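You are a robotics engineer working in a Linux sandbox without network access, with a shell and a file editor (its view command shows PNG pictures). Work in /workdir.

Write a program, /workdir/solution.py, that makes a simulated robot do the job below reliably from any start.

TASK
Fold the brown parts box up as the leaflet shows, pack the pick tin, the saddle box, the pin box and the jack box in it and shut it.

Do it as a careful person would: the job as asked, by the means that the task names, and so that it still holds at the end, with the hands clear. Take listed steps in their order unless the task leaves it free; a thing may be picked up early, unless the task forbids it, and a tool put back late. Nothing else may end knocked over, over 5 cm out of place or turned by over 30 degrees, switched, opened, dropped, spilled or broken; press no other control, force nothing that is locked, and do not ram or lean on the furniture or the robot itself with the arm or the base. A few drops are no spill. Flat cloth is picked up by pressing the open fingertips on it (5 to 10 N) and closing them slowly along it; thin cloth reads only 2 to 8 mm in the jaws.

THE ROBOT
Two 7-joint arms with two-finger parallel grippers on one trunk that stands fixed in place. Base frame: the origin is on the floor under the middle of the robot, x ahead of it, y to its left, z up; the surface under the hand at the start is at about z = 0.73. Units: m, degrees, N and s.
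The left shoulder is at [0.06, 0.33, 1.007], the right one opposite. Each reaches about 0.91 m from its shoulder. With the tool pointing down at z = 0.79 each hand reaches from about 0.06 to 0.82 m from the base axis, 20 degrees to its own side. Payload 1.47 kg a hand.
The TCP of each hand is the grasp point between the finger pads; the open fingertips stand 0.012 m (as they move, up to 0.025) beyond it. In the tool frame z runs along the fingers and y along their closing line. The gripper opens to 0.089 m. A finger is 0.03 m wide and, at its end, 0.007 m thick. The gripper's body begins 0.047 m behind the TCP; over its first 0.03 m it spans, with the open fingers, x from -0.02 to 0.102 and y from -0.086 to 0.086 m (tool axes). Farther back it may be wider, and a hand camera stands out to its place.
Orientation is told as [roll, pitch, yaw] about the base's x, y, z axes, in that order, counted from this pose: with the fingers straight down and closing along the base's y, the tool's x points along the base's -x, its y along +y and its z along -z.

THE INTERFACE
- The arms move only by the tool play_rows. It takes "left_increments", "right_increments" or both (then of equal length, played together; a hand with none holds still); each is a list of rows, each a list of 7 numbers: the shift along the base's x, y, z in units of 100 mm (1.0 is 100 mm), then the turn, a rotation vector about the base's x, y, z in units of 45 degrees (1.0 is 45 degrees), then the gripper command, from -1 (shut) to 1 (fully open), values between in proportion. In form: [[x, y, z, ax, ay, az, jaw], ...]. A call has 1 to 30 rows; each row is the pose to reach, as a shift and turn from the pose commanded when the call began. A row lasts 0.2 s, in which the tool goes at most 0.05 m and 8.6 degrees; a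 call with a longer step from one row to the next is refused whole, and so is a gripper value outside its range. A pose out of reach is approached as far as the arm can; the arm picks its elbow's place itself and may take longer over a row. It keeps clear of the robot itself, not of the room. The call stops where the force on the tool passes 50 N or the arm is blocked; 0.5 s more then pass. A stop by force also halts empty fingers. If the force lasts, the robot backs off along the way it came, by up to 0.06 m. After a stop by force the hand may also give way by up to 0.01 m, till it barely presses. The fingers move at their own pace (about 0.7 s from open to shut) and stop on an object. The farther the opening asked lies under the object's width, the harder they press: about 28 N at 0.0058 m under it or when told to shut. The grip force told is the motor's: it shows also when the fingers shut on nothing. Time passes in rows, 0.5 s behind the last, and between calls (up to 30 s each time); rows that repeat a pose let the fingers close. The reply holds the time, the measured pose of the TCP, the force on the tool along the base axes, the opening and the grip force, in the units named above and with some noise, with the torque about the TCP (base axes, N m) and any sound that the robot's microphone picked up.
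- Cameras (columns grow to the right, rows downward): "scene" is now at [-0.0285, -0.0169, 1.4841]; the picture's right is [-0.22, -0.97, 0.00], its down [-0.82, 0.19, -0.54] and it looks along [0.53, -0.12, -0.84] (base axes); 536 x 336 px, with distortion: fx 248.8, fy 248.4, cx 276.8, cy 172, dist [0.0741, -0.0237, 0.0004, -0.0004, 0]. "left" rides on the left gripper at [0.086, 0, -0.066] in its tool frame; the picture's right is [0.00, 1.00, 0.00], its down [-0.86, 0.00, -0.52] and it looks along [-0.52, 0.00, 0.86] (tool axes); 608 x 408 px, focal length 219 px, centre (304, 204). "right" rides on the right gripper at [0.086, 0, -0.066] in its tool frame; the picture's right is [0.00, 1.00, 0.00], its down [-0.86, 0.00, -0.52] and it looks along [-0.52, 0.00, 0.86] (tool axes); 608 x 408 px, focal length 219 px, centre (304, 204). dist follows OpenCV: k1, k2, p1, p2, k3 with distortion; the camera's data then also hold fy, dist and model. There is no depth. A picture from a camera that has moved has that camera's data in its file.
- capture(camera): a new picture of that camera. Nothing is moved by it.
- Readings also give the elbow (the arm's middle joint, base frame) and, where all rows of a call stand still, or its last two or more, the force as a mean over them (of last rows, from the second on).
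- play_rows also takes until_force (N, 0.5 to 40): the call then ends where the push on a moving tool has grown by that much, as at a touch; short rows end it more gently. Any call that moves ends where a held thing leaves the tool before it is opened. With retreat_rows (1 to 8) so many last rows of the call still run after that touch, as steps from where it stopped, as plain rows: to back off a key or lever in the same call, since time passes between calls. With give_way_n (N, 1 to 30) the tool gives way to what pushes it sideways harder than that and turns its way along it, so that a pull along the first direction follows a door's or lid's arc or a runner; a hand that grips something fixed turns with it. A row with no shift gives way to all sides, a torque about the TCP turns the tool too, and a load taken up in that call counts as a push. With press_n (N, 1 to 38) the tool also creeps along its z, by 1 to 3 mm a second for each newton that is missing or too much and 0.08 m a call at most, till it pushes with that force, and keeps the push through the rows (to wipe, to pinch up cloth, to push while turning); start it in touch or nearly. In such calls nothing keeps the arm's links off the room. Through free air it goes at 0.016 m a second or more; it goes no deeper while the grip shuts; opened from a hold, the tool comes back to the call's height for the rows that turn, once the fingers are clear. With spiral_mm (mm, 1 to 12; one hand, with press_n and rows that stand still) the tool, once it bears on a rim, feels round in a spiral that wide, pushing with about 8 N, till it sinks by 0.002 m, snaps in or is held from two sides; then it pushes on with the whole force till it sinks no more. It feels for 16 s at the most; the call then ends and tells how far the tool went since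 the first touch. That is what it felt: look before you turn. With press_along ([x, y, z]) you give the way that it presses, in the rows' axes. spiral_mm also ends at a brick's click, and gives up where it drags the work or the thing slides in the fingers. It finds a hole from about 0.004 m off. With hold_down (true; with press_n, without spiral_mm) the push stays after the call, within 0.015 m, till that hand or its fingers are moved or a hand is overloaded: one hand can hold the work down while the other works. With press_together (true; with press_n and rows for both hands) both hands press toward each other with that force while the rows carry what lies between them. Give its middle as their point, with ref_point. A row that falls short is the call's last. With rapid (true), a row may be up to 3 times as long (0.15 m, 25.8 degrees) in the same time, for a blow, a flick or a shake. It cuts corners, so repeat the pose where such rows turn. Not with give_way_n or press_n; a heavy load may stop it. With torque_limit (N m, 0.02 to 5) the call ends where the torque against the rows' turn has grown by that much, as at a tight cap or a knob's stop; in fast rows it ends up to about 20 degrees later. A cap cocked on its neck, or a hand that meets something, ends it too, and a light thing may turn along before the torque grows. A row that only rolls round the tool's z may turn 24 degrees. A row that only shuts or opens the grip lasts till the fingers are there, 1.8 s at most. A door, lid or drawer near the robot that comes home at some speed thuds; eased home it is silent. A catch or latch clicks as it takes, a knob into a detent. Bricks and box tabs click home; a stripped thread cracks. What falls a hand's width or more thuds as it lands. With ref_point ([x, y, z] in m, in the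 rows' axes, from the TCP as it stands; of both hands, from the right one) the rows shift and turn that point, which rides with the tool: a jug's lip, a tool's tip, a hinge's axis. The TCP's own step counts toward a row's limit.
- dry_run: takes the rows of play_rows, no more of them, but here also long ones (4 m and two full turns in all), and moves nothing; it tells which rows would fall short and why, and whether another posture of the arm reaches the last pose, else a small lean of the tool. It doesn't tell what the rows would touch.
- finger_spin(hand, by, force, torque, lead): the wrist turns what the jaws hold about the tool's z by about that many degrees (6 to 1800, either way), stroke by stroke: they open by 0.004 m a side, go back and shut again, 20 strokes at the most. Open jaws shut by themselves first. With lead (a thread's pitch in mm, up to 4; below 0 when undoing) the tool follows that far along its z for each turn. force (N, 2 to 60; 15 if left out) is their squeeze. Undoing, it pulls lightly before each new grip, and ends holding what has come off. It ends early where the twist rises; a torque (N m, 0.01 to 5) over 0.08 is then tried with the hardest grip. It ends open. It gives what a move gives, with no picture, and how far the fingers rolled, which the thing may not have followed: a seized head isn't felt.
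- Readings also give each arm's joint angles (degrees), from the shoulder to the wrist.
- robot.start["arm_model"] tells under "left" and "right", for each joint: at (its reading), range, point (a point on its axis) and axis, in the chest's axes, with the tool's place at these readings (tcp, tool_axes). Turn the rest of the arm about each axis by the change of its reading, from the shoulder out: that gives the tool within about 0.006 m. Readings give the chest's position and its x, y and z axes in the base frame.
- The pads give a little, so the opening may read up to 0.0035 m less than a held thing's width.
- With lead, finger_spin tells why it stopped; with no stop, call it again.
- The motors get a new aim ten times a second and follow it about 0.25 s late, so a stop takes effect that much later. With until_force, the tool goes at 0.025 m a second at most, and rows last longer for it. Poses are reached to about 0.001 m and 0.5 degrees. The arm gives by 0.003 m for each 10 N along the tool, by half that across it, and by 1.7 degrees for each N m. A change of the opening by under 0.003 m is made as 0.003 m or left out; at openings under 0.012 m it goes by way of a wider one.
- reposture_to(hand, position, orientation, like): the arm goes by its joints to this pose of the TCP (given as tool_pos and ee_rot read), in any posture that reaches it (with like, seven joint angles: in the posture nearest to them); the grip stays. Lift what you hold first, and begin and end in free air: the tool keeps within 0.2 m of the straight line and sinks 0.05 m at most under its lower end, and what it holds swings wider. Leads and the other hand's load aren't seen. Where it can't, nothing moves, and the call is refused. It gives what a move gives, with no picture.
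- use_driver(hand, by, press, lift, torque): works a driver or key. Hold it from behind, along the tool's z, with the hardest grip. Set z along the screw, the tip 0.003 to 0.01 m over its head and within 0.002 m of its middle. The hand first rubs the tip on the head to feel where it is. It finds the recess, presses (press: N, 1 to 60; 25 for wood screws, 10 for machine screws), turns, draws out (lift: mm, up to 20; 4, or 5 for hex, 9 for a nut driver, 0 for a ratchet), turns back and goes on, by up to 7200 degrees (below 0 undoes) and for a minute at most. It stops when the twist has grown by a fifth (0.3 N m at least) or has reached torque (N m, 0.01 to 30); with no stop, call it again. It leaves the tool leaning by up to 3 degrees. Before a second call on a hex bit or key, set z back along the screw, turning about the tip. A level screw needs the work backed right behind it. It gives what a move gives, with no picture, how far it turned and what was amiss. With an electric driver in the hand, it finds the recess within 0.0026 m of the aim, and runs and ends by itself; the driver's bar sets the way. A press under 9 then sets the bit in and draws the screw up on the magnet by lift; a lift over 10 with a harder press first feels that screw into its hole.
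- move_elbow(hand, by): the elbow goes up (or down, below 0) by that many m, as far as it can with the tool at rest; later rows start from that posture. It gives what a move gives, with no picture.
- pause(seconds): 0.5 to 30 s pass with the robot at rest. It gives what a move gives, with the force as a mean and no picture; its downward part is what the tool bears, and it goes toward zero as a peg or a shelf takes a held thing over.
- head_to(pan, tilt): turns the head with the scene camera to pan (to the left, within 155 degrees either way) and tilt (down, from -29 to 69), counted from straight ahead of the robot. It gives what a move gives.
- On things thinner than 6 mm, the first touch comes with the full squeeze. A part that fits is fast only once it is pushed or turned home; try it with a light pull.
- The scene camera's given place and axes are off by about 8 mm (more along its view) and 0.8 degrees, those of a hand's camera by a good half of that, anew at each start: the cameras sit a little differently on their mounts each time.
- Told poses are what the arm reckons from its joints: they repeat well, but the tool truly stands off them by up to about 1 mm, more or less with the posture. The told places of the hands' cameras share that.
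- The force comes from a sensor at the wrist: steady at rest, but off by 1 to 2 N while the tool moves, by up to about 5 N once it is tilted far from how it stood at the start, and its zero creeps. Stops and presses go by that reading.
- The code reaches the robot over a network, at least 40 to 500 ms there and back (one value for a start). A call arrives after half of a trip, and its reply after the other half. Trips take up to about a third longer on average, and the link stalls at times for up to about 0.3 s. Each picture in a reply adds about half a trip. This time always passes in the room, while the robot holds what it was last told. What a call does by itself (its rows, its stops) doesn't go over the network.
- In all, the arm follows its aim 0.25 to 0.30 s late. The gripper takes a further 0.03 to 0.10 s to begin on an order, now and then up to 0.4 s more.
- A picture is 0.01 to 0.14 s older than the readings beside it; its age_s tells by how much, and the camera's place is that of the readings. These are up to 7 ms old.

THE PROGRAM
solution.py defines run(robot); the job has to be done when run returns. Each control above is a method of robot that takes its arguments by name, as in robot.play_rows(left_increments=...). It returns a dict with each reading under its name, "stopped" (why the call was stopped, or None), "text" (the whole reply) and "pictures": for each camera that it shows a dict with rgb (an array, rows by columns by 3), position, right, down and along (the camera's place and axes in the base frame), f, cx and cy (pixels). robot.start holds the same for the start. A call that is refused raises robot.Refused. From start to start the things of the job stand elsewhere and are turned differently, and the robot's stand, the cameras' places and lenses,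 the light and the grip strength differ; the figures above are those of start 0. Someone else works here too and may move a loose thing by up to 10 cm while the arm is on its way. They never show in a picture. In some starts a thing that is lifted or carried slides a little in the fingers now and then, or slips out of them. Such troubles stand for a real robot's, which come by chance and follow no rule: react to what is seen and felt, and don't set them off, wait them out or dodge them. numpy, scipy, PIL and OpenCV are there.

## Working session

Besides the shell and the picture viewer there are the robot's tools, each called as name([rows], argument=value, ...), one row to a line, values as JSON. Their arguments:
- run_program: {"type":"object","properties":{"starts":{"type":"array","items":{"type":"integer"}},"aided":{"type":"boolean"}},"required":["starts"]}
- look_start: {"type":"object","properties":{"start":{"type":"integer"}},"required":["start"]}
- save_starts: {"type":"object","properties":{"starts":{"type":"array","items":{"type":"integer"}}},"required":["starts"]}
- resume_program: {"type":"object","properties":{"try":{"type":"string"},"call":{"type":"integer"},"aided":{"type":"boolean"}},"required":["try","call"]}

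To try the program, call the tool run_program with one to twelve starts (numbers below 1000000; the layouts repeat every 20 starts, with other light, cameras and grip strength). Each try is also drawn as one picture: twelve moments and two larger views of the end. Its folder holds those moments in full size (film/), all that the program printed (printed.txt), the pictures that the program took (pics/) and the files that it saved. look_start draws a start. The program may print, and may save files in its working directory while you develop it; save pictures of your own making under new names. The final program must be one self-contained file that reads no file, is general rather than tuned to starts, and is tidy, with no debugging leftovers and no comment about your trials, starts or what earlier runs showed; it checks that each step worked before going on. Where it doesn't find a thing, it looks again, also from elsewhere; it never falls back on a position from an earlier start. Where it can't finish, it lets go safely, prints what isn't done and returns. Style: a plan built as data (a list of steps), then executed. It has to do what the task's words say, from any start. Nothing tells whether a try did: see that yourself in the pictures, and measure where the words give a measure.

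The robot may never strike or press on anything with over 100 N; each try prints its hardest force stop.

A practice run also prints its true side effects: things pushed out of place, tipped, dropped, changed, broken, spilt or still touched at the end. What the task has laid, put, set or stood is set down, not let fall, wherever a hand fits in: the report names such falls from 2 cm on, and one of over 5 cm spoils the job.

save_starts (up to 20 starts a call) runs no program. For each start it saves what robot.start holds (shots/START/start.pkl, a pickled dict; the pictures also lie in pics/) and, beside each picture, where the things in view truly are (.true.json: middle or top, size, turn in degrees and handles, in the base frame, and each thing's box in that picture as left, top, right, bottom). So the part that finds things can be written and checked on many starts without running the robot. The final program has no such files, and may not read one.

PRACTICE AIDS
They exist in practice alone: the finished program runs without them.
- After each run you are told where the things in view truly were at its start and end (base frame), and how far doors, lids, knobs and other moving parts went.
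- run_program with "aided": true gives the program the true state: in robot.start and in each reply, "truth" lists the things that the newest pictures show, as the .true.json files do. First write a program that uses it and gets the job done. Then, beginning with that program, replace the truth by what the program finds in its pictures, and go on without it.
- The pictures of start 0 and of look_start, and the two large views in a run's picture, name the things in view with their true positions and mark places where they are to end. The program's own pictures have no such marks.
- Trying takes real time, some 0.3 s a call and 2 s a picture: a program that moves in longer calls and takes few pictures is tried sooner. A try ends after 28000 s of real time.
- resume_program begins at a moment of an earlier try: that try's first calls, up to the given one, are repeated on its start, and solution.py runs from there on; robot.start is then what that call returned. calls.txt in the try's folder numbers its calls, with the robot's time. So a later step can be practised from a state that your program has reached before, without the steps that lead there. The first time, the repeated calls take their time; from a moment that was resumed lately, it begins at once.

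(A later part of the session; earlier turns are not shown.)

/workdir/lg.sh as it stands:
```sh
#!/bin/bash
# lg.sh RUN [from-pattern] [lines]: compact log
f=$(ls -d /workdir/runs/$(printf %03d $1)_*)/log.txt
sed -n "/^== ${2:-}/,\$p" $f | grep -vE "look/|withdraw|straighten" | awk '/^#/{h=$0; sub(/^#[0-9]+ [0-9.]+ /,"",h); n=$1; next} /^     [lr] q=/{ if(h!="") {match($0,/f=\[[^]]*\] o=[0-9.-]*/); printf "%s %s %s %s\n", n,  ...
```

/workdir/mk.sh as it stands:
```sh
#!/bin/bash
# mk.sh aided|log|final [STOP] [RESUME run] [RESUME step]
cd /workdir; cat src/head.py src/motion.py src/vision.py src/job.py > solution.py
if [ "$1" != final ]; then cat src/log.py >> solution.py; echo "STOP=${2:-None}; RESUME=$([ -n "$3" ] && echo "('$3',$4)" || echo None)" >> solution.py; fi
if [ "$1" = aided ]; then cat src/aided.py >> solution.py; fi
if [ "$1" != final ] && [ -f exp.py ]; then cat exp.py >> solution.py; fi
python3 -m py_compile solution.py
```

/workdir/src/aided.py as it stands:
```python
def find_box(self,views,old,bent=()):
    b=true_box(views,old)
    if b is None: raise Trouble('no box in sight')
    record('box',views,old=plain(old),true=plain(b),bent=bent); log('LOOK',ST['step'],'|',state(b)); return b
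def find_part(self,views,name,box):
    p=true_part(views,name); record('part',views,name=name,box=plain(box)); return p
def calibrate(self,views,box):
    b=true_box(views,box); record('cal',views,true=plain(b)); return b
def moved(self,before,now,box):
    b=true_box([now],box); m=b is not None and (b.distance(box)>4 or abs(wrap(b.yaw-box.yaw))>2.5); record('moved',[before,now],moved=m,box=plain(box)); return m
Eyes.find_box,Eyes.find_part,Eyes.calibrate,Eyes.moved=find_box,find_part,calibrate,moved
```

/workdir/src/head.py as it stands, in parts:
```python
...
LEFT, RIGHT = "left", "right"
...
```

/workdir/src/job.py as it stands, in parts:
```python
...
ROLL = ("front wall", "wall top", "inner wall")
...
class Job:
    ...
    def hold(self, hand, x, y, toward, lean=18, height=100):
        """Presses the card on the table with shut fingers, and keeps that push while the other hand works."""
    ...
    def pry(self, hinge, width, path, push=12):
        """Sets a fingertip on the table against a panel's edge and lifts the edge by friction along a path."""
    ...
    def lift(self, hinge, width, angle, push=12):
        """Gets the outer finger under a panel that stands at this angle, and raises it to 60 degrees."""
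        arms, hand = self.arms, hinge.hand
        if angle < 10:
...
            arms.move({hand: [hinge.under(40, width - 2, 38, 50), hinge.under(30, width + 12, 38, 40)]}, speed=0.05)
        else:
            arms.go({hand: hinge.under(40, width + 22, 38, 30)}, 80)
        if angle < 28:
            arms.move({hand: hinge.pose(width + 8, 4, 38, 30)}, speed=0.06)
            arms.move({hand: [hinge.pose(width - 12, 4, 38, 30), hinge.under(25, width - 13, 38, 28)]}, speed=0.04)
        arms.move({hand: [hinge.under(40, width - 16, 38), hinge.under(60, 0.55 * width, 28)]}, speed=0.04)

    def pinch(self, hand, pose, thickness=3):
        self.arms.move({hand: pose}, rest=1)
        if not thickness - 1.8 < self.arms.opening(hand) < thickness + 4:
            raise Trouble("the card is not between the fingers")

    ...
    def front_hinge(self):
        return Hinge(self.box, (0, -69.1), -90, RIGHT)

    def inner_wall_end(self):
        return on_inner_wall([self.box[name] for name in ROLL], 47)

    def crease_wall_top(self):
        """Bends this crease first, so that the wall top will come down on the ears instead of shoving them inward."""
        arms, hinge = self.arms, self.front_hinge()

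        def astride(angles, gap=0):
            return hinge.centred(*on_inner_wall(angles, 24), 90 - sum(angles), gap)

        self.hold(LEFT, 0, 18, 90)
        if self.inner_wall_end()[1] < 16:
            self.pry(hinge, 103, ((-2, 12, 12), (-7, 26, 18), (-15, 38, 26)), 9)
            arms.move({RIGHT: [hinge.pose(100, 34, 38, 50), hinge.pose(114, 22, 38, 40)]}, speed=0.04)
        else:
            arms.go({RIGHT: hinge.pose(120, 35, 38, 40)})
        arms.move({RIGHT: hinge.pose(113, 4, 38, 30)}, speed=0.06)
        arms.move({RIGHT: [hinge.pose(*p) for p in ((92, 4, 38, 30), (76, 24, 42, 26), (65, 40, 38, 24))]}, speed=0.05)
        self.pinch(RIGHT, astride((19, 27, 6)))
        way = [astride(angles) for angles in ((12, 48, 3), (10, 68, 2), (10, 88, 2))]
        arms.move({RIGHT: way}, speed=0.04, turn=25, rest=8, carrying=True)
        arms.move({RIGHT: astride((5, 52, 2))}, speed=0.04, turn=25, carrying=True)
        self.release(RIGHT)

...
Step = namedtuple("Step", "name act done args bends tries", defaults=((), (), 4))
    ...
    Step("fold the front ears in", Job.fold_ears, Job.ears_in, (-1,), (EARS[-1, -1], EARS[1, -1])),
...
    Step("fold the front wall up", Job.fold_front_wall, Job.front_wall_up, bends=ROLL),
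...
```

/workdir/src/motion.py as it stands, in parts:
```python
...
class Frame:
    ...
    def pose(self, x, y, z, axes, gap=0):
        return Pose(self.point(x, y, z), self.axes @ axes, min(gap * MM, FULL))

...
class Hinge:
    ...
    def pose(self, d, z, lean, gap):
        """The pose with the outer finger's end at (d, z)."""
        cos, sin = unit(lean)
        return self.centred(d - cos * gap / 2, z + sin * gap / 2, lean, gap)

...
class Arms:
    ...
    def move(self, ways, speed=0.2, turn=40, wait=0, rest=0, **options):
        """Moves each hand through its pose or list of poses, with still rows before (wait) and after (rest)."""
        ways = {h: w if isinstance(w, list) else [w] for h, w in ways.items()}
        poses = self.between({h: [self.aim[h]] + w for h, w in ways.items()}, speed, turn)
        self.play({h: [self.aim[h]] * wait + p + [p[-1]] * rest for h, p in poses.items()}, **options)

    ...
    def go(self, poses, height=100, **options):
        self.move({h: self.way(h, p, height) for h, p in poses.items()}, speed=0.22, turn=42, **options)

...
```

```bash
cd /workdir && rm exp.py
python3 - <<'E'
s=open('src/job.py').read()
old=s[s.index("        if self.inner_wall_end()[1] < 16:"):s.index("        arms.move({RIGHT: [hinge.pose(*p) for p in ((92, 4")]
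s=s.replace(old,'''        arms.go({RIGHT: hinge.pose(114, 5, 38, 30)}, 80)
''')
s=s.replace("((92, 4, 38, 30), (76, 24","((94, 5, 38, 30), (76, 24")
s=s.replace('''    def crease_wall_top(self''','''    def pry_inner_wall(self):
        hinge = self.front_hinge()
        self.hold(LEFT, 0, 18, 90)
        self.pry(hinge, 103, ((-2, 12, 10), (-6, 26, 14), (-14, 39, 19), (-25, 50, 25), (-31, 54, 28)), 8)
        self.arms.move({RIGHT: [hinge.pose(92, 46, 34, 50), hinge.pose(112, 45, 34, 50)]}, speed=0.04)

    def crease_wall_top(self''')
s=s.replace('''    Step("crease the wall top", Job.crease_wall_top, lambda job: job.inner_wall_end()[1] > 28, bends=ROLL, tries=6),''','''    Step("lift the inner wall's end", Job.pry_inner_wall, lambda job: job.inner_wall_end()[1] > 11, bends=ROLL, tries=6),
    Step("crease the wall top", Job.crease_wall_top, lambda job: job.inner_wall_end()[1] > 34, bends=ROLL),''')
s=s.replace("hinge.pose(width + 8, 4, 38, 30)","hinge.pose(width + 8, 5, 38, 30)").replace("hinge.pose(width - 12, 4, 38, 30)","hinge.pose(width - 12, 5, 38, 30)")
open('src/job.py','w').write(s)
E
./mk.sh aided 15 059_start1 11
```

```text
(no output)
```

resume_program(try="059_start1", call=183, aided=true)

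```text
start 1: the program ran to its end; ended at 694 s after 166 calls; force stops 0; side effects: none; picture: runs/069_start1/film.png
truly, at the start (base frame, m): brown parts box middle [0.481, 0.037, 0.732], turned -60.0 degrees; pick tin middle [0.571, -0.25, 0.738], turned -93.0 degrees; brown parts box inside top [0.483, 0.038, 0.733], turned -60.0 degrees; saddle box middle [0.619, -0.321, 0.738], turned -168.0 degrees; pin box middle [0.548, -0.131, 0.738], turned 57.0 degrees; jack box middle [0.715, -0.15, 0.739], turned 170.0 degrees; brown parts box left side middle [0.425, 0.133, 0.732], turned to -0.0 degrees (shut 90.0, open 0.0); brown parts box left back ear middle [0.506, 0.18, 0.732], turned to -0.0 degrees (shut 90.0, open 0.0); thumb nut middle [0.608, -0.622, 0.896], turned -90.0 degrees; brown parts box left front ear middle [0.343, 0.085, 0.732], turned to -0.0 degrees (shut 90.0, open 0.0); brown parts box back wall middle [0.562, 0.084, 0.732], turned to -0.1 degrees (shut 90.0, open 0.0); brown parts box front wall middle [0.4, -0.01, 0.732], turned to -0.0 degrees (shut 90.0, open 0.0); thumb nut middle [0.664, -0.622, 0.896], turned -90.0 degrees; brown parts box wall top middle [0.376, -0.025, 0.732], turned to 0.0 degrees (shut 90.0, open 0.0); brown parts box left lid wing middle [0.59, 0.217, 0.731], turned to 0.0 degrees (shut 90.0, open 0.0); brown parts box inner wall middle [0.353, -0.038, 0.732], turned to 0.0 degrees (shut 90.0, open 0.0)
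truly, at the end (base frame, m): brown parts box middle [0.429, 0.033, 0.731], turned -2.0 degrees; pick tin middle [0.471, -0.344, 0.738], turned -90.0 degrees; brown parts box inside top [0.429, 0.034, 0.733], turned -2.0 degrees; saddle box middle [0.619, -0.321, 0.738], turned -168.0 degrees; pin box middle [0.381, -0.346, 0.738], turned 90.0 degrees; jack box middle [0.381, -0.435, 0.739], turned 180.0 degrees; brown parts box wall top middle [0.425, -0.067, 0.773], turned to 39.1 degrees (shut 90.0, open 0.0); brown parts box inner wall middle [0.426, -0.044, 0.784], turned to 72.1 degrees (shut 90.0, open 0.0); brown parts box right front ear middle [0.485, -0.038, 0.757], turned to 85.1 degrees (shut 90.0, open 0.0); brown parts box lid flap middle [0.438, 0.299, 0.732], turned to -0.0 degrees (shut 90.0, open 0.0); brown parts box front wall middle [0.426, -0.052, 0.751], turned to 50.6 degrees (shut 90.0, open 0.0); brown parts box right lid wing middle [0.536, 0.214, 0.732], turned to 0.2 degrees (shut 90.0, open 0.0); brown parts box lid middle [0.435, 0.215, 0.732], turned to -0.1 degrees (shut 90.0, open 0.0); folded teal t-shirt middle [0.633, 0.483, 0.761], turned -89.0 degrees; brown parts box left front ear middle [0.368, -0.033, 0.757], turned to 85.1 degrees (shut 90.0, open 0.0); brown parts box right side middle [0.516, 0.03, 0.756], turned to 87.4 degrees (shut 90.0, open 0.0)
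truly, parts that move: brown parts box left side turns from 90 (shut) to 0 (open) degrees: -0 at the start, -0 to 88.3 on the way, 87.3 at the end; brown parts box left back ear turns from 90 (shut) to 0 (open) degrees: -0 at the start, -0 to 77 on the way, 76.7 at the end; brown parts box left front ear turns from 90 (shut) to 0 (open) degrees: -0 at the start, -0 to 103 on the way, 85.1 at the end; brown parts box back wall turns from 90 (shut) to 0 (open) degrees: -0.1 at the start, -0.1 to 0.4 on the way, 0.1 at the end; brown parts box front wall turns from 90 (shut) to 0 (open) degrees: -0 at the start, -0 to 92.2 on the way, 50.6 at the end; brown parts box wall top turns from 90 (shut) to 0 (open) degrees: 0 at the start, 0 to 70.8 on the way, 39.1 at the end; brown parts box left lid wing turns from 90 (shut) to 0 (open) degrees: 0 at the start, 0 to 0 on the way, 0 at the end; brown parts box inner wall turns from 90 (shut) to 0 (open) degrees: 0 at the start, -1.6 to 121.8 on the way, 72.1 at the end
FAILED roll the inner wall into its slots
sim 692 calls 349
```

```bash
cd /workdir && ./lg.sh 69 lift 200 | grep -vE "hold" | head -50
```

```text
== lift the inner wall's end (after call 187)
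     T LS=84 LBE=77 RBE=76 [447, 18, 732, 0.0, 0]
#193 pry_inner_wall/pry/go    r f=[-0.3, 0.8, 0.5] o=50.3
#194 pry_inner_wall/pry    r f=[-0.8, -0.5, 5.3] o=50.7
#195 pry_inner_wall/pry    r f=[-1.2, -2.9, 5.7] o=51.3
#196 pry_inner_wall/pry ['press_n', 'press_along']   r f=[0.6, 2.0, 1.3] o=50.3
     T WT=12 IW=-2 [448, 18, 731, 0.0, 0]
#197 pry_inner_wall    r f=[0.3, 1.4, 1.3] o=50.3
LOOK lift the inner wall's end | (444,20,-1) WT=12
== crease the wall top (after call 203)
#209 crease_wall_top/go    r f=[0.8, 1.5, 1.6] o=29.9
#210 crease_wall_top    r f=[1.0, -1.6, 0.3] o=25.2
     T FW=18 WT=28 IW=7 [446, 19, 731, -1.0, 0]
#211 crease_wall_top/pinch    r f=[1.4, 3.8, 1.7] o=2.7
     T FW=20 WT=25 [446, 19, 731, -1.0, 0]
#212 crease_wall_top    r f=[-0.6, -3.3, 1.4] o=2.7
     T FW=13 WT=67 IW=21 [446, 19, 731, -1.0, 0]
#213 crease_wall_top    r f=[2.6, 0.3, 2.0] o=3.1
     T FW=7 WT=43 IW=9 [446, 19, 731, -1.0, 0]
#214 crease_wall_top/release    r f=[0.4, 1.1, 1.2] o=40.1
     T WT=34 [446, 19, 731, -1.0, 0]
LOOK crease the wall top | (442,22,-1) FW=7 WT=34 IW=8
== fold the front wall up (after call 221)
#227 fold_front_wall/go    r f=[0.8, 0.8, 0.9] o=0.0
#228 fold_front_wall    r f=[-2.9, -12.7, 15.0] o=0.0
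     T LS=82 RS=81 LFE=103 RFE=104 FW=92 WT=54 IW=19 [443, 21, 731, -1.0, 0]
#229 fold_front_wall    r f=[-6.7, -6.4, 41.4] o=0.0
     T RS=83 LFE=98 RFE=98 WT=28 IW=80 [443, 22, 731, -1.0, 0]
#230 <module>/fold_front_wall/pause ['seconds']   l f=[-0.3, 1.3, 29.2] o=0.0
     T LS=88 RS=88 LFE=89 RFE=89 FW=88 WT=71 [443, 22, 731, -1.0, 0]
#231 fold_front_wall    r f=[0.1, 0.9, 0.9] o=0.0
     T LFE=85 RFE=85 FW=49 WT=39 IW=43 [443, 21, 731, -1.0, 0]
LOOK fold the front wall up | (439,23,-1) LS=87 LFE=85 FW=49 WT=39 IW=43 RS=87 RFE=85
== roll the inner wall into its slots (after call 238)
#244 roll_inner_wall/go    r f=[0.5, 2.2, 2.1] o=80.2
#245 roll_inner_wall    r f=[0.8, 2.0, 1.9] o=80.2
#246 roll_inner_wall    r f=[-0.9, -5.2, 7.5] o=9.2
     T LFE=90 RFE=90 FW=90 WT=70 IW=110 [441, 22, 731, -1.0, 0]
#247 roll_inner_wall    r f=[-0.6, -4.7, 6.9] o=9.2
#248 roll_inner_wall    r f=[-1.5, -1.8, 9.3] o=11.2
     T WT=63 IW=114 [441, 23, 731, -1.0, 0]
#249 roll_inner_wall    r f=[-3.1, -7.8, 7.3] o=9.9
     T WT=69 IW=111 [441, 23, 731, -1.0, 0]
#250 roll_inner_wall    r f=[-0.4, 2.0, 9.2] o=13.3
     T WT=53 IW=119 [441, 23, 731, -1.0, 0]
#251 roll_inner_wall    r f=[-3.2, -11.0, 8.6] o=9.9
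     T WT=65 IW=115 [441, 23, 731, -1.0, 0]
#252 roll_inner_wall    r f=[1.2, 4.5, 6.2] o=14.3
     T WT=49 IW=122 [441, 23, 731, -1.0, 0]
#253 roll_inner_wall    r f=[-1.8, -10.6, 7.2] o=11.2
```

```bash
cd /workdir && ls && wc -l src/*.py && cat src/job.py
```

```text
__pycache__
crop.py
dv.py
lg.sh
lib0.py
mk.sh
mock.py
pics
runs
shots
solution.py
src
src_old
start0
t.py
t1.py
v
   11 src/aided.py
   31 src/head.py
  607 src/job.py
   74 src/log.py
  276 src/motion.py
   97 src/vision.py
 1096 total

# ---------------------------------------------------------------- the job

SIDES = {-1: "left side", 1: "right side"}
WINGS = {-1: "left lid wing", 1: "right lid wing"}
EARS = {(-1, 1): "left back ear", (1, 1): "right back ear", (-1, -1): "left front ear", (1, -1): "right front ear"}
ROLL = ("front wall", "wall top", "inner wall")
ASIDE = -0.32


def finger_reach(direction, lean):
    """How far (mm) the shut, chamfered fingers stand out from their end's middle toward a bearing in the (y, z) plane."""
    corners = [side * across * unit(-lean) + back * unit(90 - lean) for across, back in ((4, 0), (13, 9), (13, 30)) for side in (-1, 1)]
    return max(corner @ unit(direction) for corner in corners)


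def on_inner_wall(angles, along):
    """(d, z) at the front wall's crease of a point so far (mm) along the inner wall, for the three creases' angles."""
    return sum(length * unit(angle) for length, angle in zip((49, 6.9, along), np.cumsum(angles))) + (0, 1.5)


class Job:
    def __init__(self, robot):
        self.robot, self.arms, self.eyes = robot, Arms(robot), Eyes(robot)
        self.box, self.mat, self.views, self.parts = None, None, {}, {}
        self.carried, self.holder, self.locked, self.wing_bends = None, LEFT, False, {}

    # ------------------------------------------------------------ looking

    def lookout(self, hand):
        """A pose high beside the box, from which the hand's camera sees all of it and the arm hides nothing."""
        x, y, _ = self.box.point(0, 160 if self.box.tipped else 60) if self.box else (0.4, 0.08, 0)
        x = np.clip(x + 0.07, 0.42, min(0.58, self.mat.far - 0.14) if self.mat else 0.5)
        y = SIGN[hand] * np.clip(SIGN[hand] * y + 0.24, 0.12, 0.42)
        return Pose([x, y, TABLE + 0.22], tool(180, 20, 90 * SIGN[hand]), 0)

    def withdraw(self, *hands):
        """Lifts the hands clear and takes them to their lookouts."""
        arms = self.arms
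        low = [h for h in hands if arms.aim[h].tip[2] < TABLE + 0.06]
        if low:
            arms.move({h: arms.aim[h].shifted(0.05 * UP) for h in low}, speed=0.12)
            arms.settle(*low)
        arms.go({h: self.lookout(h) for h in hands}, 190)

    def look(self, bent=()):
        self.withdraw(*HANDS)
        for hand in HANDS:
            self.arms.straighten(hand, self.lookout(hand))
        self.views = {camera: self.eyes.view(camera) for camera in ("scene", *HANDS)}
        self.parts = {}
        self.box = self.eyes.find_box(list(self.views.values()), self.box, bent)

    def part(self, name):
        if name not in self.parts:
            self.parts[name] = self.eyes.find_part(list(self.views.values()), name, self.box)
        return self.parts[name]

    def survey(self):
        """Finds the flat blank, sets the cameras right by it, and maps the mat."""
        arms = self.arms
        arms.note(self.robot.head_to(pan=2, tilt=55))
        self.box = self.mat = None
        for hand in HANDS:
            arms.straighten(hand, self.lookout(hand))
        self.look()
        views, target = list(self.views.values()), self.box.point(0, 50)
        for hand in HANDS:
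            shoulder = arms.chain[hand].shoulder
            for turn in (50, 285):
                yaw = bearing(target - shoulder) + SIGN[hand] * turn
                reach = target[:2] - 0.035 * unit(yaw) - shoulder[:2]
                place = shoulder[:2] + reach * min(1, 0.56 / np.linalg.norm(reach))
                arms.go({hand: Pose([min(place[0], 0.52), place[1], TABLE + 0.2], tool(yaw), 0)}, 200)
                views.append(self.eyes.view(hand))
            if hand == RIGHT:
                views.append(self.eyes.view("scene"))
            self.withdraw(hand)
        self.box = self.eyes.calibrate(views, self.box)
        self.parts = {}
        parts = [self.part(name) for name in PARTS]
        self.mat = Mat([v for v in views if v.camera == "scene"], self.box, [p for p in parts if p])

    def approach(self, poses, height=100):
        """Takes the hands close to the box and makes sure that it has not been moved since the last look."""
        self.arms.go(poses, height)
        camera = OTHER[next(iter(poses))] if len(poses) == 1 else "scene"
        if self.eyes.moved(self.views[camera], self.eyes.view(camera), self.box):
            raise Trouble("the box has been moved")

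    def station(self, name):
        """Where the box is worked on, so that both hands reach and the lid stays clear of the leaflet."""
        near, far = self.mat.near, self.mat.far
        if name == "sides" and wrap(self.box.yaw) < 0:
            return Frame(min(max(0.42, near + 0.12), far - 0.32), 0.02, -90)
        if name == "sides":
            return Frame(min(max(0.45, near + 0.19), far - 0.21), 0.02, 90)
        if name == "wings":
            return Frame(max(min(0.575, far - 0.1), near + 0.27), -0.01, 78)
        return Frame(max(0.45, near + 0.135), {"walls": 0.02, "flap": -0.06, "packing": -0.03}[name], 0)

    def stands_at(self, name):
        goal = self.station(name)
        return self.box.distance(goal) < 35 and abs(wrap(self.box.yaw - goal.yaw)) < 12

    # ------------------------------------------------------------ the parts

    def choose_grip(self, name, part, upright):
        """The tool's turn and lean on the part that is within reach and keeps clearest of other things."""
        others = [p for p in map(self.part, PARTS) if p and p is not self.part(name)]
        choices = []
        for turn in (90, -90) if upright else (0, 90, 180, -90):
            for lean in (0,) if upright else (0, 12, -12, 22, 32):
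                pose = self.grip_pose(part, turn, lean, 14)
                across, camera = pose.axes[:, 1], pose.axes[:, 0]
                fingers = [pose.tip + side * across * (pose.gap / 2 + out * MM) + along * camera * MM
                           for side in (-1, 1) for out in (0, 12) for along in (-15, 0, 15)]
                squeeze = min((np.max(np.abs(p.local(f)[:2]) - np.array(p.size[:2]) / 2) for p in others for f in fingers), default=50)
                body = pose.backed(65).tip
                room = min(self.mat.room(p) for p in (body + 0.1 * camera, body + 0.08 * across, body - 0.08 * across))
                cost = abs(lean) + 8 * max(0, 6 - squeeze) + 2000 * max(0, 0.025 - room)
                choices.append((cost + abs(self.arms.turn_of(RIGHT, pose.axes) + (250 if upright else 130)) / 40, turn, lean))
        for _, turn, lean in sorted(choices):
            pose = self.grip_pose(part, turn, lean, 14)
            if self.arms.chain[RIGHT].reaches(pose) and self.arms.chain[RIGHT].reaches(pose.backed(60)):
                return turn, lean
        raise Trouble(f"the {name} is out of reach")

    @staticmethod
    def grip_pose(part, turn, lean, slack):
        width = part.size[0 if turn % 180 else 1]
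        return part.pose(0, 0, 4.5 + 15 * abs(unit(lean)[1]), tool(turn, lean, turn), width + slack)

    def pick_up(self, name, upright):
        """Grips the part after a last look from close above it; returns the part as found and the grip."""
        arms, part = self.arms, self.part(name)
        if part is None:
            raise Trouble(f"the {name} is not in sight")
        for _ in range(4):
            grip = self.choose_grip(name, part, upright)
            arms.go({RIGHT: self.grip_pose(part, *grip, 20).backed(60)}, 90)
            expected, part = part, self.eyes.find_part([self.eyes.view(RIGHT)], name, self.box)
            if part is None:
                raise Trouble(f"the {name} is no longer where it was")
            part = Part(*part.origin[:2], expected.yaw + wrap(part.yaw - expected.yaw, 180), part.size)
            if part.distance(expected) < 12 and abs(part.yaw - expected.yaw) < 12:
                break
        else:
            raise Trouble(f"the {name} does not lie still")
        arms.move({RIGHT: [self.grip_pose(part, *grip, 14).backed(26), self.grip_pose(part, *grip, 14)]}, speed=0.08)
        arms.move({RIGHT: self.grip_pose(part, *grip, -8)}, rest=1)
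        self.carried = name, part.size[0 if grip[0] % 180 else 1]
        self.check_grip()
        return part, grip

    def check_grip(self):
        name, width = self.carried
        if not -5 < self.arms.opening(RIGHT) - width < 3:
            raise Trouble(f"the {name} is not in the fingers")

    def put_down(self, pose, slack):
        """Lowers the carried part to the pose, which is on its support, and opens the fingers."""
        arms = self.arms
        self.check_grip()
        before = arms.force(RIGHT)[2]
        arms.move({RIGHT: [pose.shifted(0.015 * UP), pose.shifted(0.008 * UP)]}, speed=0.1, carrying=True)
        arms.move({RIGHT: pose.shifted(-0.0005 * UP)}, speed=0.04, carrying=True)
        self.check_grip()
        if arms.force(RIGHT)[2] - before > 15:
            raise Trouble(f"the {self.carried[0]} has met something on its way down")
        pose, self.carried = pose.opened(self.carried[1] + slack), None
        arms.move({RIGHT: pose}, rest=1)
        arms.move({RIGHT: pose.backed(60)}, speed=0.12)

    def free_spot(self, name):
        """The place on the right of the mat, out of the folding's way, that is nearest to hand."""
        others = [p for p in map(self.part, PARTS) if p and p is not self.part(name)]
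        first = max(0.35, self.mat.near + 0.07)
        spots = [Frame(x, y, 0) for x in np.arange(first, first + 0.3, 0.01) for y in np.arange(ASIDE - 0.025, -0.6, -0.01)]
        spots = [s for s in spots if self.mat.room(s.origin) > 0.09 and all(s.distance(p) > 88 for p in others)]
        if not spots:
            raise Trouble(f"there is no free place for the {name}")
        return min(spots, key=lambda s: s.origin[0] - 1.05 * s.origin[1])

    def set_aside(self, name):
        spot = self.free_spot(name)
        part, grip = self.pick_up(name, upright=False)
        pose = self.grip_pose(Part(*spot.origin[:2], -90 - grip[0], part.size), *grip, -8)
        above = pose.shifted(0.024 * UP)
        self.arms.go({RIGHT: above}, (above.tip[2] - TABLE) / MM, carrying=True)
        self.put_down(pose, 14)

    def is_aside(self, name):
        part = self.part(name)
        return part is not None and part.origin[1] < ASIDE and part.origin[0] < 0.62 and self.mat.room(part.origin) > 0.085

    def pack(self, name):
        """Carries the part low to the front wall, over it, and down to its place."""
        part, _ = self.pick_up(name, upright=True)
        (x, y), gap, arms, box = SLOTS[name], part.size[0] - 8, self.arms, self.box
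        arms.go({RIGHT: box.pose(x, -120, 29, tool(90), gap)}, 29, carrying=True)
        self.check_grip()
        if self.eyes.moved(self.views[LEFT], self.eyes.view(LEFT), box):
            raise Trouble("the box has been moved")
        arms.move({RIGHT: [box.pose(x, -112, 61, tool(90), gap), box.pose(x, y, 61, tool(90), gap)]}, speed=0.15, carrying=True)
        self.put_down(box.pose(x, y, 7.5, tool(90), gap), 6)

    def is_packed(self, name):
        part = self.part(name)
        return part is not None and bool(np.all(np.abs(self.box.local(part.origin)[:2] - (0, 2)) < (60, 46)))

    # ------------------------------------------------------------ ways to handle card

    def hold(self, hand, x, y, toward, lean=18, height=100):
        """Presses the card on the table with shut fingers, and keeps that push while the other hand works."""
        arms = self.arms
        touch = self.box.pose(x, y, 3 + 15 * unit(lean)[1], tool(toward + 180, lean, toward))
        self.approach({hand: touch.shifted(0.012 * UP)}, height)
        free = arms.force(hand)
        arms.move({hand: [touch, touch.shifted(-0.014 * UP)]}, speed=0.03, rest=2)
        arms.move({hand: arms.aim[hand].shifted((arms.force(hand) - free) * (1, 1, 0) / 1600)}, rest=1)
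        arms.play({hand: [arms.aim[hand]] * 3}, press_n=28, press_along=[0, 0, -1], hold_down=True)
        self.holder = hand

    def pry(self, hinge, width, path, push=12):
        """Sets a fingertip on the table against a panel's edge and lifts the edge by friction along a path."""
        arms, hand = self.arms, hinge.hand
        arms.go({hand: hinge.pose(width + 7, 20, 9, 50)}, 80)
        arms.move({hand: [hinge.pose(width + 7, z, 9, 50) for z in (8, -2)]}, speed=0.04)
        floor = hinge.outer_finger(arms.measured(hand))[1]
        arms.move({hand: hinge.pose(width + 5, floor - 1.5, 9, 50)})
        arms.move({hand: [hinge.pose(width + 5 + d, floor + z, lean, 50) for d, z, lean in path]},
                  speed=0.02, wait=9, press_n=push, press_along=(-hinge.out).tolist())

    def lift(self, hinge, width, angle, push=12):
        """Gets the outer finger under a panel that stands at this angle, and raises it to 60 degrees."""
        arms, hand = self.arms, hinge.hand
        if angle < 10:
            self.pry(hinge, width, [(*(width * (unit(a) - (1, 0))), 9 + 0.55 * a) for a in (12, 24, 36, 48)], push)
            arms.move({hand: [hinge.under(40, width - 2, 38, 50), hinge.under(30, width + 12, 38, 40)]}, speed=0.05)
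        else:
            arms.go({hand: hinge.under(40, width + 22, 38, 30)}, 80)
        if angle < 28:
            arms.move({hand: hinge.pose(width + 8, 5, 38, 30)}, speed=0.06)
            arms.move({hand: [hinge.pose(width - 12, 5, 38, 30), hinge.under(25, width - 13, 38, 28)]}, speed=0.04)
        arms.move({hand: [hinge.under(40, width - 16, 38), hinge.under(60, 0.55 * width, 28)]}, speed=0.04)

    def pinch(self, hand, pose, thickness=3):
        self.arms.move({hand: pose}, rest=1)
        if not thickness - 1.8 < self.arms.opening(hand) < thickness + 4:
            raise Trouble("the card is not between the fingers")

    def grab(self, hand, pose, height, thickness=3):
        self.approach({hand: pose.opened(36).backed(50)}, height)
        self.arms.move({hand: pose.opened(36)}, speed=0.08)
        self.pinch(hand, pose, thickness)

    def release(self, hand):
        pose = self.arms.aim[hand].opened(40)
        self.arms.move({hand: [pose, pose.backed(55)]}, speed=0.08)

    def drag(self, hand, goal):
        """Slides and turns the gripped box to the goal, keeping it off the leaflet."""
        box, grip, way = self.box, self.arms.aim[hand], []
        for part in np.linspace(0, 1, 9)[1:]:
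            turn, place = part * wrap(goal.yaw - box.yaw), box.origin + part * (goal.origin - box.origin)
            ahead = (box.outline() @ rot("z", box.yaw + turn)[0]).max() * MM
            place[0] = min(place[0], self.mat.far - 0.025 - ahead)
            way.append(grip.swung(box.origin, UP, turn).shifted(place - box.origin))
        self.arms.move({hand: way}, speed=0.1, turn=30, carrying=True)
        self.box = Box(*place[:2], goal.yaw, box.angles)
< truncated lines 298-361 >
...OTHER[hand], 0, 4 - 4 * end, -90 * end, lean=22)
        for side in (-1, 1):
            def behind(angle, radius, offset):
                cos, sin = unit(angle)
                return box.pose(side * (87 + offset - 0.95 * radius * sin), end * (76.6 + radius * cos), 16, tool(90 * end + 180, 15, 90 * end))

            if box[EARS[side, end]] < 55:
                way = [behind(a, 44, 13) for a in (-20, 0, 30, 60, 85)] + [behind(a, 36, -13) for a in (100, 120, 138)]
                arms.go({hand: behind(-48, 45, 13)}, 75)
                arms.move({hand: way}, speed=0.07)
                arms.pause(2)
                arms.move({hand: way[-2:-5:-1]}, speed=0.05)

    def ears_in(self, end):
        return all(self.box[EARS[side, end]] >= 55 for side in (-1, 1))

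    def front_hinge(self):
        return Hinge(self.box, (0, -69.1), -90, RIGHT)

    def inner_wall_end(self):
        return on_inner_wall([self.box[name] for name in ROLL], 47)

    def pry_inner_wall(self):
        hinge = self.front_hinge()
        self.hold(LEFT, 0, 18, 90)
        self.pry(hinge, 103, ((-2, 12, 10), (-6, 26, 14), (-14, 39, 19), (-25, 50, 25), (-31, 54, 28)), 8)
        self.arms.move({RIGHT: [hinge.pose(92, 46, 34, 50), hinge.pose(112, 45, 34, 50)]}, speed=0.04)

    def crease_wall_top(self):
        """Bends this crease first, so that the wall top will come down on the ears instead of shoving them inward."""
        arms, hinge = self.arms, self.front_hinge()

        def astride(angles, gap=0):
            return hinge.centred(*on_inner_wall(angles, 24), 90 - sum(angles), gap)

        self.hold(LEFT, 0, 18, 90)
        arms.go({RIGHT: hinge.pose(114, 5, 38, 30)}, 80)
        arms.move({RIGHT: [hinge.pose(*p) for p in ((94, 5, 38, 30), (76, 24, 42, 26), (65, 40, 38, 24))]}, speed=0.05)
        self.pinch(RIGHT, astride((19, 27, 6)))
        way = [astride(angles) for angles in ((12, 48, 3), (10, 68, 2), (10, 88, 2))]
        arms.move({RIGHT: way}, speed=0.04, turn=25, rest=8, carrying=True)
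        arms.move({RIGHT: astride((5, 52, 2))}, speed=0.04, turn=25, carrying=True)
        self.release(RIGHT)

    def fold_front_wall(self):
        """Shut fingers push the front wall upright by the inner wall, and go on to curl that into the box."""
        arms, hinge = self.arms, self.front_hinge()
        front, top, inner = (self.box[name] for name in ROLL)

        def behind(angles, along, lean, clear=0):
            total = sum(angles)
            d, z = on_inner_wall(angles, along) + (1.5 + finger_reach(total + 90, lean) + clear) * unit(total - 90)
            return hinge.centred(d, max(z, 6), lean)

        way = [behind((front, a, inner), 20, 22) for a in np.linspace(top, max(top, 88 - inner), 3)]
        way += [behind((a, 84, 10), 22, 22) for a in np.linspace(front, 80, 5)[1:]]
        way += [behind((88, 96, a), 34, 15) for a in (10, 28, 45, 62)]
        self.hold(LEFT, 0, 18, 90)
        arms.go({RIGHT: behind((front, top, inner), 45, 22, 14)}, 130)
        arms.move({RIGHT: way}, speed=0.03)
        arms.pause(2)
        arms.move({RIGHT: way[-2:5:-1] + [hinge.centred(d, z, 20) for d, z in ((-10, 80), (15, 90), (70, 95))]}, speed=0.05)

    def front_wall_up(self):
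        return self.locked or (self.box["front wall"] > 30 and sum(self.box[name] for name in ROLL) > 105)

    def roll_inner_wall(self):
        """One finger stands the front wall up, the other curls the inner wall down and squeezes its tabs home."""
        arms, hinge = self.arms, self.front_hinge()
        self.hold(LEFT, 0, 18, 90)
        arms.go({RIGHT: hinge.pose(66, 60, 50, 80)}, 130)
        arms.move({RIGHT: hinge.pose(32, 28, 50, 80)}, speed=0.06)
        way = [hinge.pose(*p) for p in ((16, 33, 50, 80), (1, 36, 50, 80), (1, 34, 48, 58))]
        way += [hinge.spanning(*p) for p in (((-43, 53), (1, 22)), ((-41, 32), (1, 17)), ((-28, 18), (1, 15)),
                                             ((-16, 15), (1, 15)), ((-9, 15), (1.5, 15)), ((-4, 15), (-3, 15)))]
        clicks = arms.clicks
        arms.move({RIGHT: way}, speed=0.03, turn=20)
        for lean in (0, 6, -4, 10, -4, 12, -6, 12, -6, 14, -6, 0):
            middle = (arms.measured(RIGHT).tip - hinge.origin) @ hinge.out / MM
            self.locked = arms.clicks >= clicks + 2
            arms.move({RIGHT: hinge.centred(middle, 15, 0 if self.locked else lean)}, turn=15, rest=2)
            if self.locked:
                break
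        self.release(RIGHT)

    def inner_wall_locked(self):
        self.locked = self.locked and self.box["front wall"] > 78
        return self.locked

    def fold_back_wall(self):
        """Rolls the tray over onto its back wall, so that the table creases it, and leaves the lid lying flat."""
        arms, box = self.arms, self.box
        grip, pivot, axis = box.pose(0, -65.6, 10, tool(180)), box.point(0, 69.1, 1.5), -box.axes[:, 0]

        def rolled(tray, hand, push):
            pads = grip.backed(15).swung(pivot, axis, tray).tip
            pads += push * MM * (pivot - pads) / np.linalg.norm(pivot - pads)
            return Pose(pads, grip.swung(pivot, axis, hand).axes, 0).backed(-15)

        self.grab(LEFT, grip, 100, thickness=10)
        arms.move({LEFT: [rolled(*p) for p in ((15, 17, 0), (30, 35, 0), (45, 53, 0), (60, 70, 3), (75, 83, 6), (90, 90, 6))]},
                  speed=0.08, turn=20, carrying=True)
        arms.pause(4)
        arms.move({LEFT: [rolled(*p) for p in ((80, 83, 3), (65, 68, 0), (50, 50, 0))]}, speed=0.08, turn=20, carrying=True)
        self.drag(LEFT, self.station("flap"))
        self.release(LEFT)

    def square_up(self, hinge, angle):
        """Bends a wing or the flap to square and lets it spring back."""
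        self.lift(hinge, 41, angle)
        way = [hinge.under(*p) for p in ((40, 22.5, 38), (60, 22.5, 28), (80, 22.5, 10), (92, 22.5, 0))]
        self.arms.move({hinge.hand: way[2:]}, speed=0.04)
        self.arms.move({hinge.hand: way[-2::-1] + [hinge.under(40, 57, 38)]}, speed=0.06)

    def fold_flap(self):
        """The flap gets only a light crease: its spring against the front wall is what keeps the lid shut."""
        self.hold(RIGHT, -55, 195, 180, lean=25, height=180)
        self.square_up(Hinge(self.box, (40, 246), 90, LEFT), self.box["lid flap"])

    def fold_wing(self, side):
        """Overbends a wing so that it springs back to square; farther each time that it has stayed short."""
        arms, hand, angle = self.arms, LEFT if side > 0 else RIGHT, self.box[WINGS[side]]
        hinge = Hinge(self.box, (82 * side, 196), 90 - 90 * side, hand)
        self.hold(OTHER[hand], -40 * side, 185, 90 + 90 * side, lean=25)
        if angle < 40:
            self.square_up(hinge, angle)
            arms.move({hand: [hinge.centred(57, 22, 20), hinge.centred(47, 14, 20)]}, speed=0.06)
        else:
            arms.go({hand: hinge.centred(50, 16, 20)}, 80)
        bend = self.wing_bends[side] = min(172, self.wing_bends[side] + 1.5 * (90 - angle)) if angle > 60 and side in self.wing_bends else 157
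        way = [hinge.centred(26, 13, 18), hinge.centred(12, 15, 15)]
        for radius, (cos, sin) in zip((17, 22, 25.4, 25.4), map(unit, np.linspace(110, bend, 4))):
            way.append(hinge.centred(radius * cos + 4 * sin + 4, radius * sin - 1.5 * cos + 2.5, 15))
        arms.move({hand: way}, speed=0.05)
        arms.pause(4)
        arms.move({hand: way[-2::-1]}, speed=0.025)

    def set_tray_down(self):
        """Turns the box back by a wing and raises the lid until the tray stands on its floor."""
        self.grab(LEFT, self.box.pose(82, 190, 16, tool(90, 15, 90)), 120)
        self.drag(LEFT, self.station("packing"))
        box, grip = self.box, self.arms.aim[LEFT]
        way = [grip.swung(box.point(0, 69.1, 1.5), box.axes[:, 0], part * box["tray"]) for part in (0.25, 0.5, 0.75, 1)]
        self.arms.move({LEFT: way}, speed=0.08, turn=20, carrying=True)
        self.release(LEFT)

    def shut_lid(self):
        """The left hand swings the lid over and backs the box; the right one steadies it, then tucks the flap in."""
        arms, box = self.arms, self.box
        behind, crease = Hinge(box, (0, 0), 90, LEFT), np.array([69.1, 50.4])

        def pushing(angle, radius, clear=0):
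            point = (69.1, 1.5) + 48.9 * unit(min(angle, 90)) + radius * unit(angle)
            return behind.centred(*(point + (1.5 + finger_reach(angle + 90, 45) + clear) * unit(angle - 90)), 45)

        def clamping(angle, depth):
            backstop = np.array([70.5, 45])
            start = crease + (1.5 - depth) * unit(angle - 90) - backstop
            along = start @ unit(angle)
            return behind.spanning(backstop + start + (np.sqrt(along ** 2 - start @ start + 76 ** 2) - along) * unit(angle), backstop)

        def tucking(angle, flap, clear=0):
            y, z = crease + 128 * unit(angle) + 32 * unit(angle + flap) + (1.5 + finger_reach(angle + flap + 90, -45) + clear) * unit(angle + flap - 90)
            return box.pose(0, y, max(z, 59), tool(180, 45, -90))

        def in_front(y, z, lean=52):
            return box.pose(0, y, z, tool(180, lean, -90))

        start = min(box["back wall"] + box["lid"] - 2, 80)
        self.approach({RIGHT: in_front(-60, 68), LEFT: pushing(start, 135, 45)}, 190)
        arms.move({RIGHT: [in_front(-60, 58), in_front(-60, 51)]}, speed=0.03, rest=2)
        arms.move({LEFT: pushing(start, 100, 8)}, speed=0.1)
        arms.move({LEFT: [pushing(a, np.interp(a, (41, 90, 138), (100, 80, 68))) for a in np.linspace(start + 6, 138, 9)]}, speed=0.08)
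        arms.move({LEFT: clamping(138, 0)}, speed=0.04)
        arms.move({RIGHT: [in_front(-61, 62), in_front(-100, 75), in_front(-100, 150, 45), tucking(138, 40, 10)]}, speed=0.1)
        free = arms.force(LEFT)
        for stages in (((138, 50), (139, 65), (140, 80), (142, 95), (145, 112)), ((150, 114), (155, 115)), ((159, 115), (164, 113))):
            arms.move({LEFT: [clamping(a, 1) for a, _ in stages], RIGHT: [tucking(*s) for s in stages]}, speed=0.04)
            if (arms.force(LEFT) - free)[2] > 12:
                raise Trouble("the lid is caught on a wall")
        arms.move({RIGHT: in_front(-100, 70, 45)}, speed=0.04)
        for angle in (170, 175, 180):
            arms.move({LEFT: clamping(angle, 1.5)}, speed=0.02)
            if (arms.force(LEFT) - free)[2] > 12:
                raise Trouble("the lid is caught on a wall")
        arms.pause(6)
        pose = arms.aim[LEFT]
        arms.move({LEFT: [pose.shifted(box.axes @ by * MM) for by in ((0, 6, 5), (0, 12, 35))]}, speed=0.015)

    def is_shut(self):
        return self.box["back wall"] + self.box["lid"] > 172

    # ------------------------------------------------------------ running the plan

    def let_go(self):
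        """Sets down what is carried, frees both hands and draws them back."""
        arms = self.arms
        arms.settle(*HANDS)
        if self.carried and arms.opening(RIGHT) > self.carried[1] - 5:
            pose = arms.aim[RIGHT]
            try:
                arms.move({RIGHT: pose.shifted((TABLE + 0.004 - pose.tip[2]) * UP)}, speed=0.025, until_force=4)
            except Trouble:
                pass
        self.carried = None
        for hand in (OTHER[self.holder], self.holder):
            pose = arms.aim[hand]
            if pose.tip[2] < TABLE + 0.19:
                if arms.opening(hand) > pose.gap / MM + 1.2:
                    pose = pose.opened(arms.opening(hand) + 16)
                arms.move({hand: [pose, pose.backed(50)]}, speed=0.06)
        arms.settle(*HANDS)

    def carry_out(self, step):
        """Repeats a step until its test holds on a fresh look; tells whether it came to that."""
        troubled = False
        for attempt in range(step.tries + 1):
            try:
                if troubled:
                    self.let_go()
                if attempt and self.mat:
                    self.look(step.bends)
                troubled = False
                if step.done(self, *step.args):
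                    return True
                if attempt < step.tries:
                    step.act(self, *step.args)
            except Trouble as trouble:
                print(f"{step.name}: {trouble}")
                troubled = True
        return False


Step = namedtuple("Step", "name act done args bends tries", defaults=((), (), 4))

PLAN = [
    Step("find the blank", Job.survey, lambda job: job.mat is not None),
    *(Step(f"set the {name} aside", Job.set_aside, Job.is_aside, (name,), tries=5) for name in PARTS),
    Step("raise the first side", Job.raise_side, lambda job: job.sides_up(1), bends=tuple(SIDES.values())),
    Step("raise the second side", Job.raise_side, lambda job: job.sides_up(2), bends=tuple(SIDES.values())),
    Step("crease the sides", Job.crease_sides, lambda job: min(job.box[name] for name in SIDES.values()) > 78,
         bends=(*SIDES.values(), *EARS.values())),
    Step("turn the front to the right hand", Job.bring, Job.stands_at, ("walls",)),
    Step("fold the back ears in", Job.fold_ears, Job.ears_in, (1,), (EARS[-1, 1], EARS[1, 1])),
    Step("fold the front ears in", Job.fold_ears, Job.ears_in, (-1,), (EARS[-1, -1], EARS[1, -1])),
    Step("lift the inner wall's end", Job.pry_inner_wall, lambda job: job.inner_wall_end()[1] > 11, bends=ROLL, tries=6),
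    Step("crease the wall top", Job.crease_wall_top, lambda job: job.inner_wall_end()[1] > 34, bends=ROLL),
    Step("fold the front wall up", Job.fold_front_wall, Job.front_wall_up, bends=ROLL),
    Step("roll the inner wall into its slots", Job.roll_inner_wall, Job.inner_wall_locked, bends=ROLL),
    Step("fold the back wall up", Job.fold_back_wall, lambda job: job.box.tipped, bends=("back wall", "tray")),
    Step("bring the flap to the left hand", Job.bring, Job.stands_at, ("flap",)),
    Step("fold the lid's flap", Job.fold_flap, lambda job: job.box["lid flap"] > 30, bends=("lid flap",)),
    Step("turn the wings to the hands", Job.bring, Job.stands_at, ("wings",)),
    *(Step(f"fold the {name}", Job.fold_wing, lambda job, side: job.box[WINGS[side]] > 85, (side,), (name,)) for side, name in WINGS.items()),
    Step("set the tray down", Job.set_tray_down, lambda job: not job.box.tipped, bends=("tray",)),
    Step("bring the tray to the parts", Job.bring, Job.stands_at, ("packing",)),
    *(Step(f"pack the {name}", Job.pack, Job.is_packed, (name,), tries=5) for name in PARTS),
    Step("shut the lid", Job.shut_lid, Job.is_shut, bends=("back wall", "lid", "lid flap")),
]


def run(robot):
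    job = Job(robot)
    for index, step in enumerate(PLAN):
        if not job.carry_out(step):
            try:
                job.let_go()
                job.withdraw(*HANDS)
            except Trouble as trouble:
                print(f"drawing back: {trouble}")
            print("Not done: " + "; ".join(s.name for s in PLAN[index:]))
            return
    print("The box is folded, packed and shut.")
```

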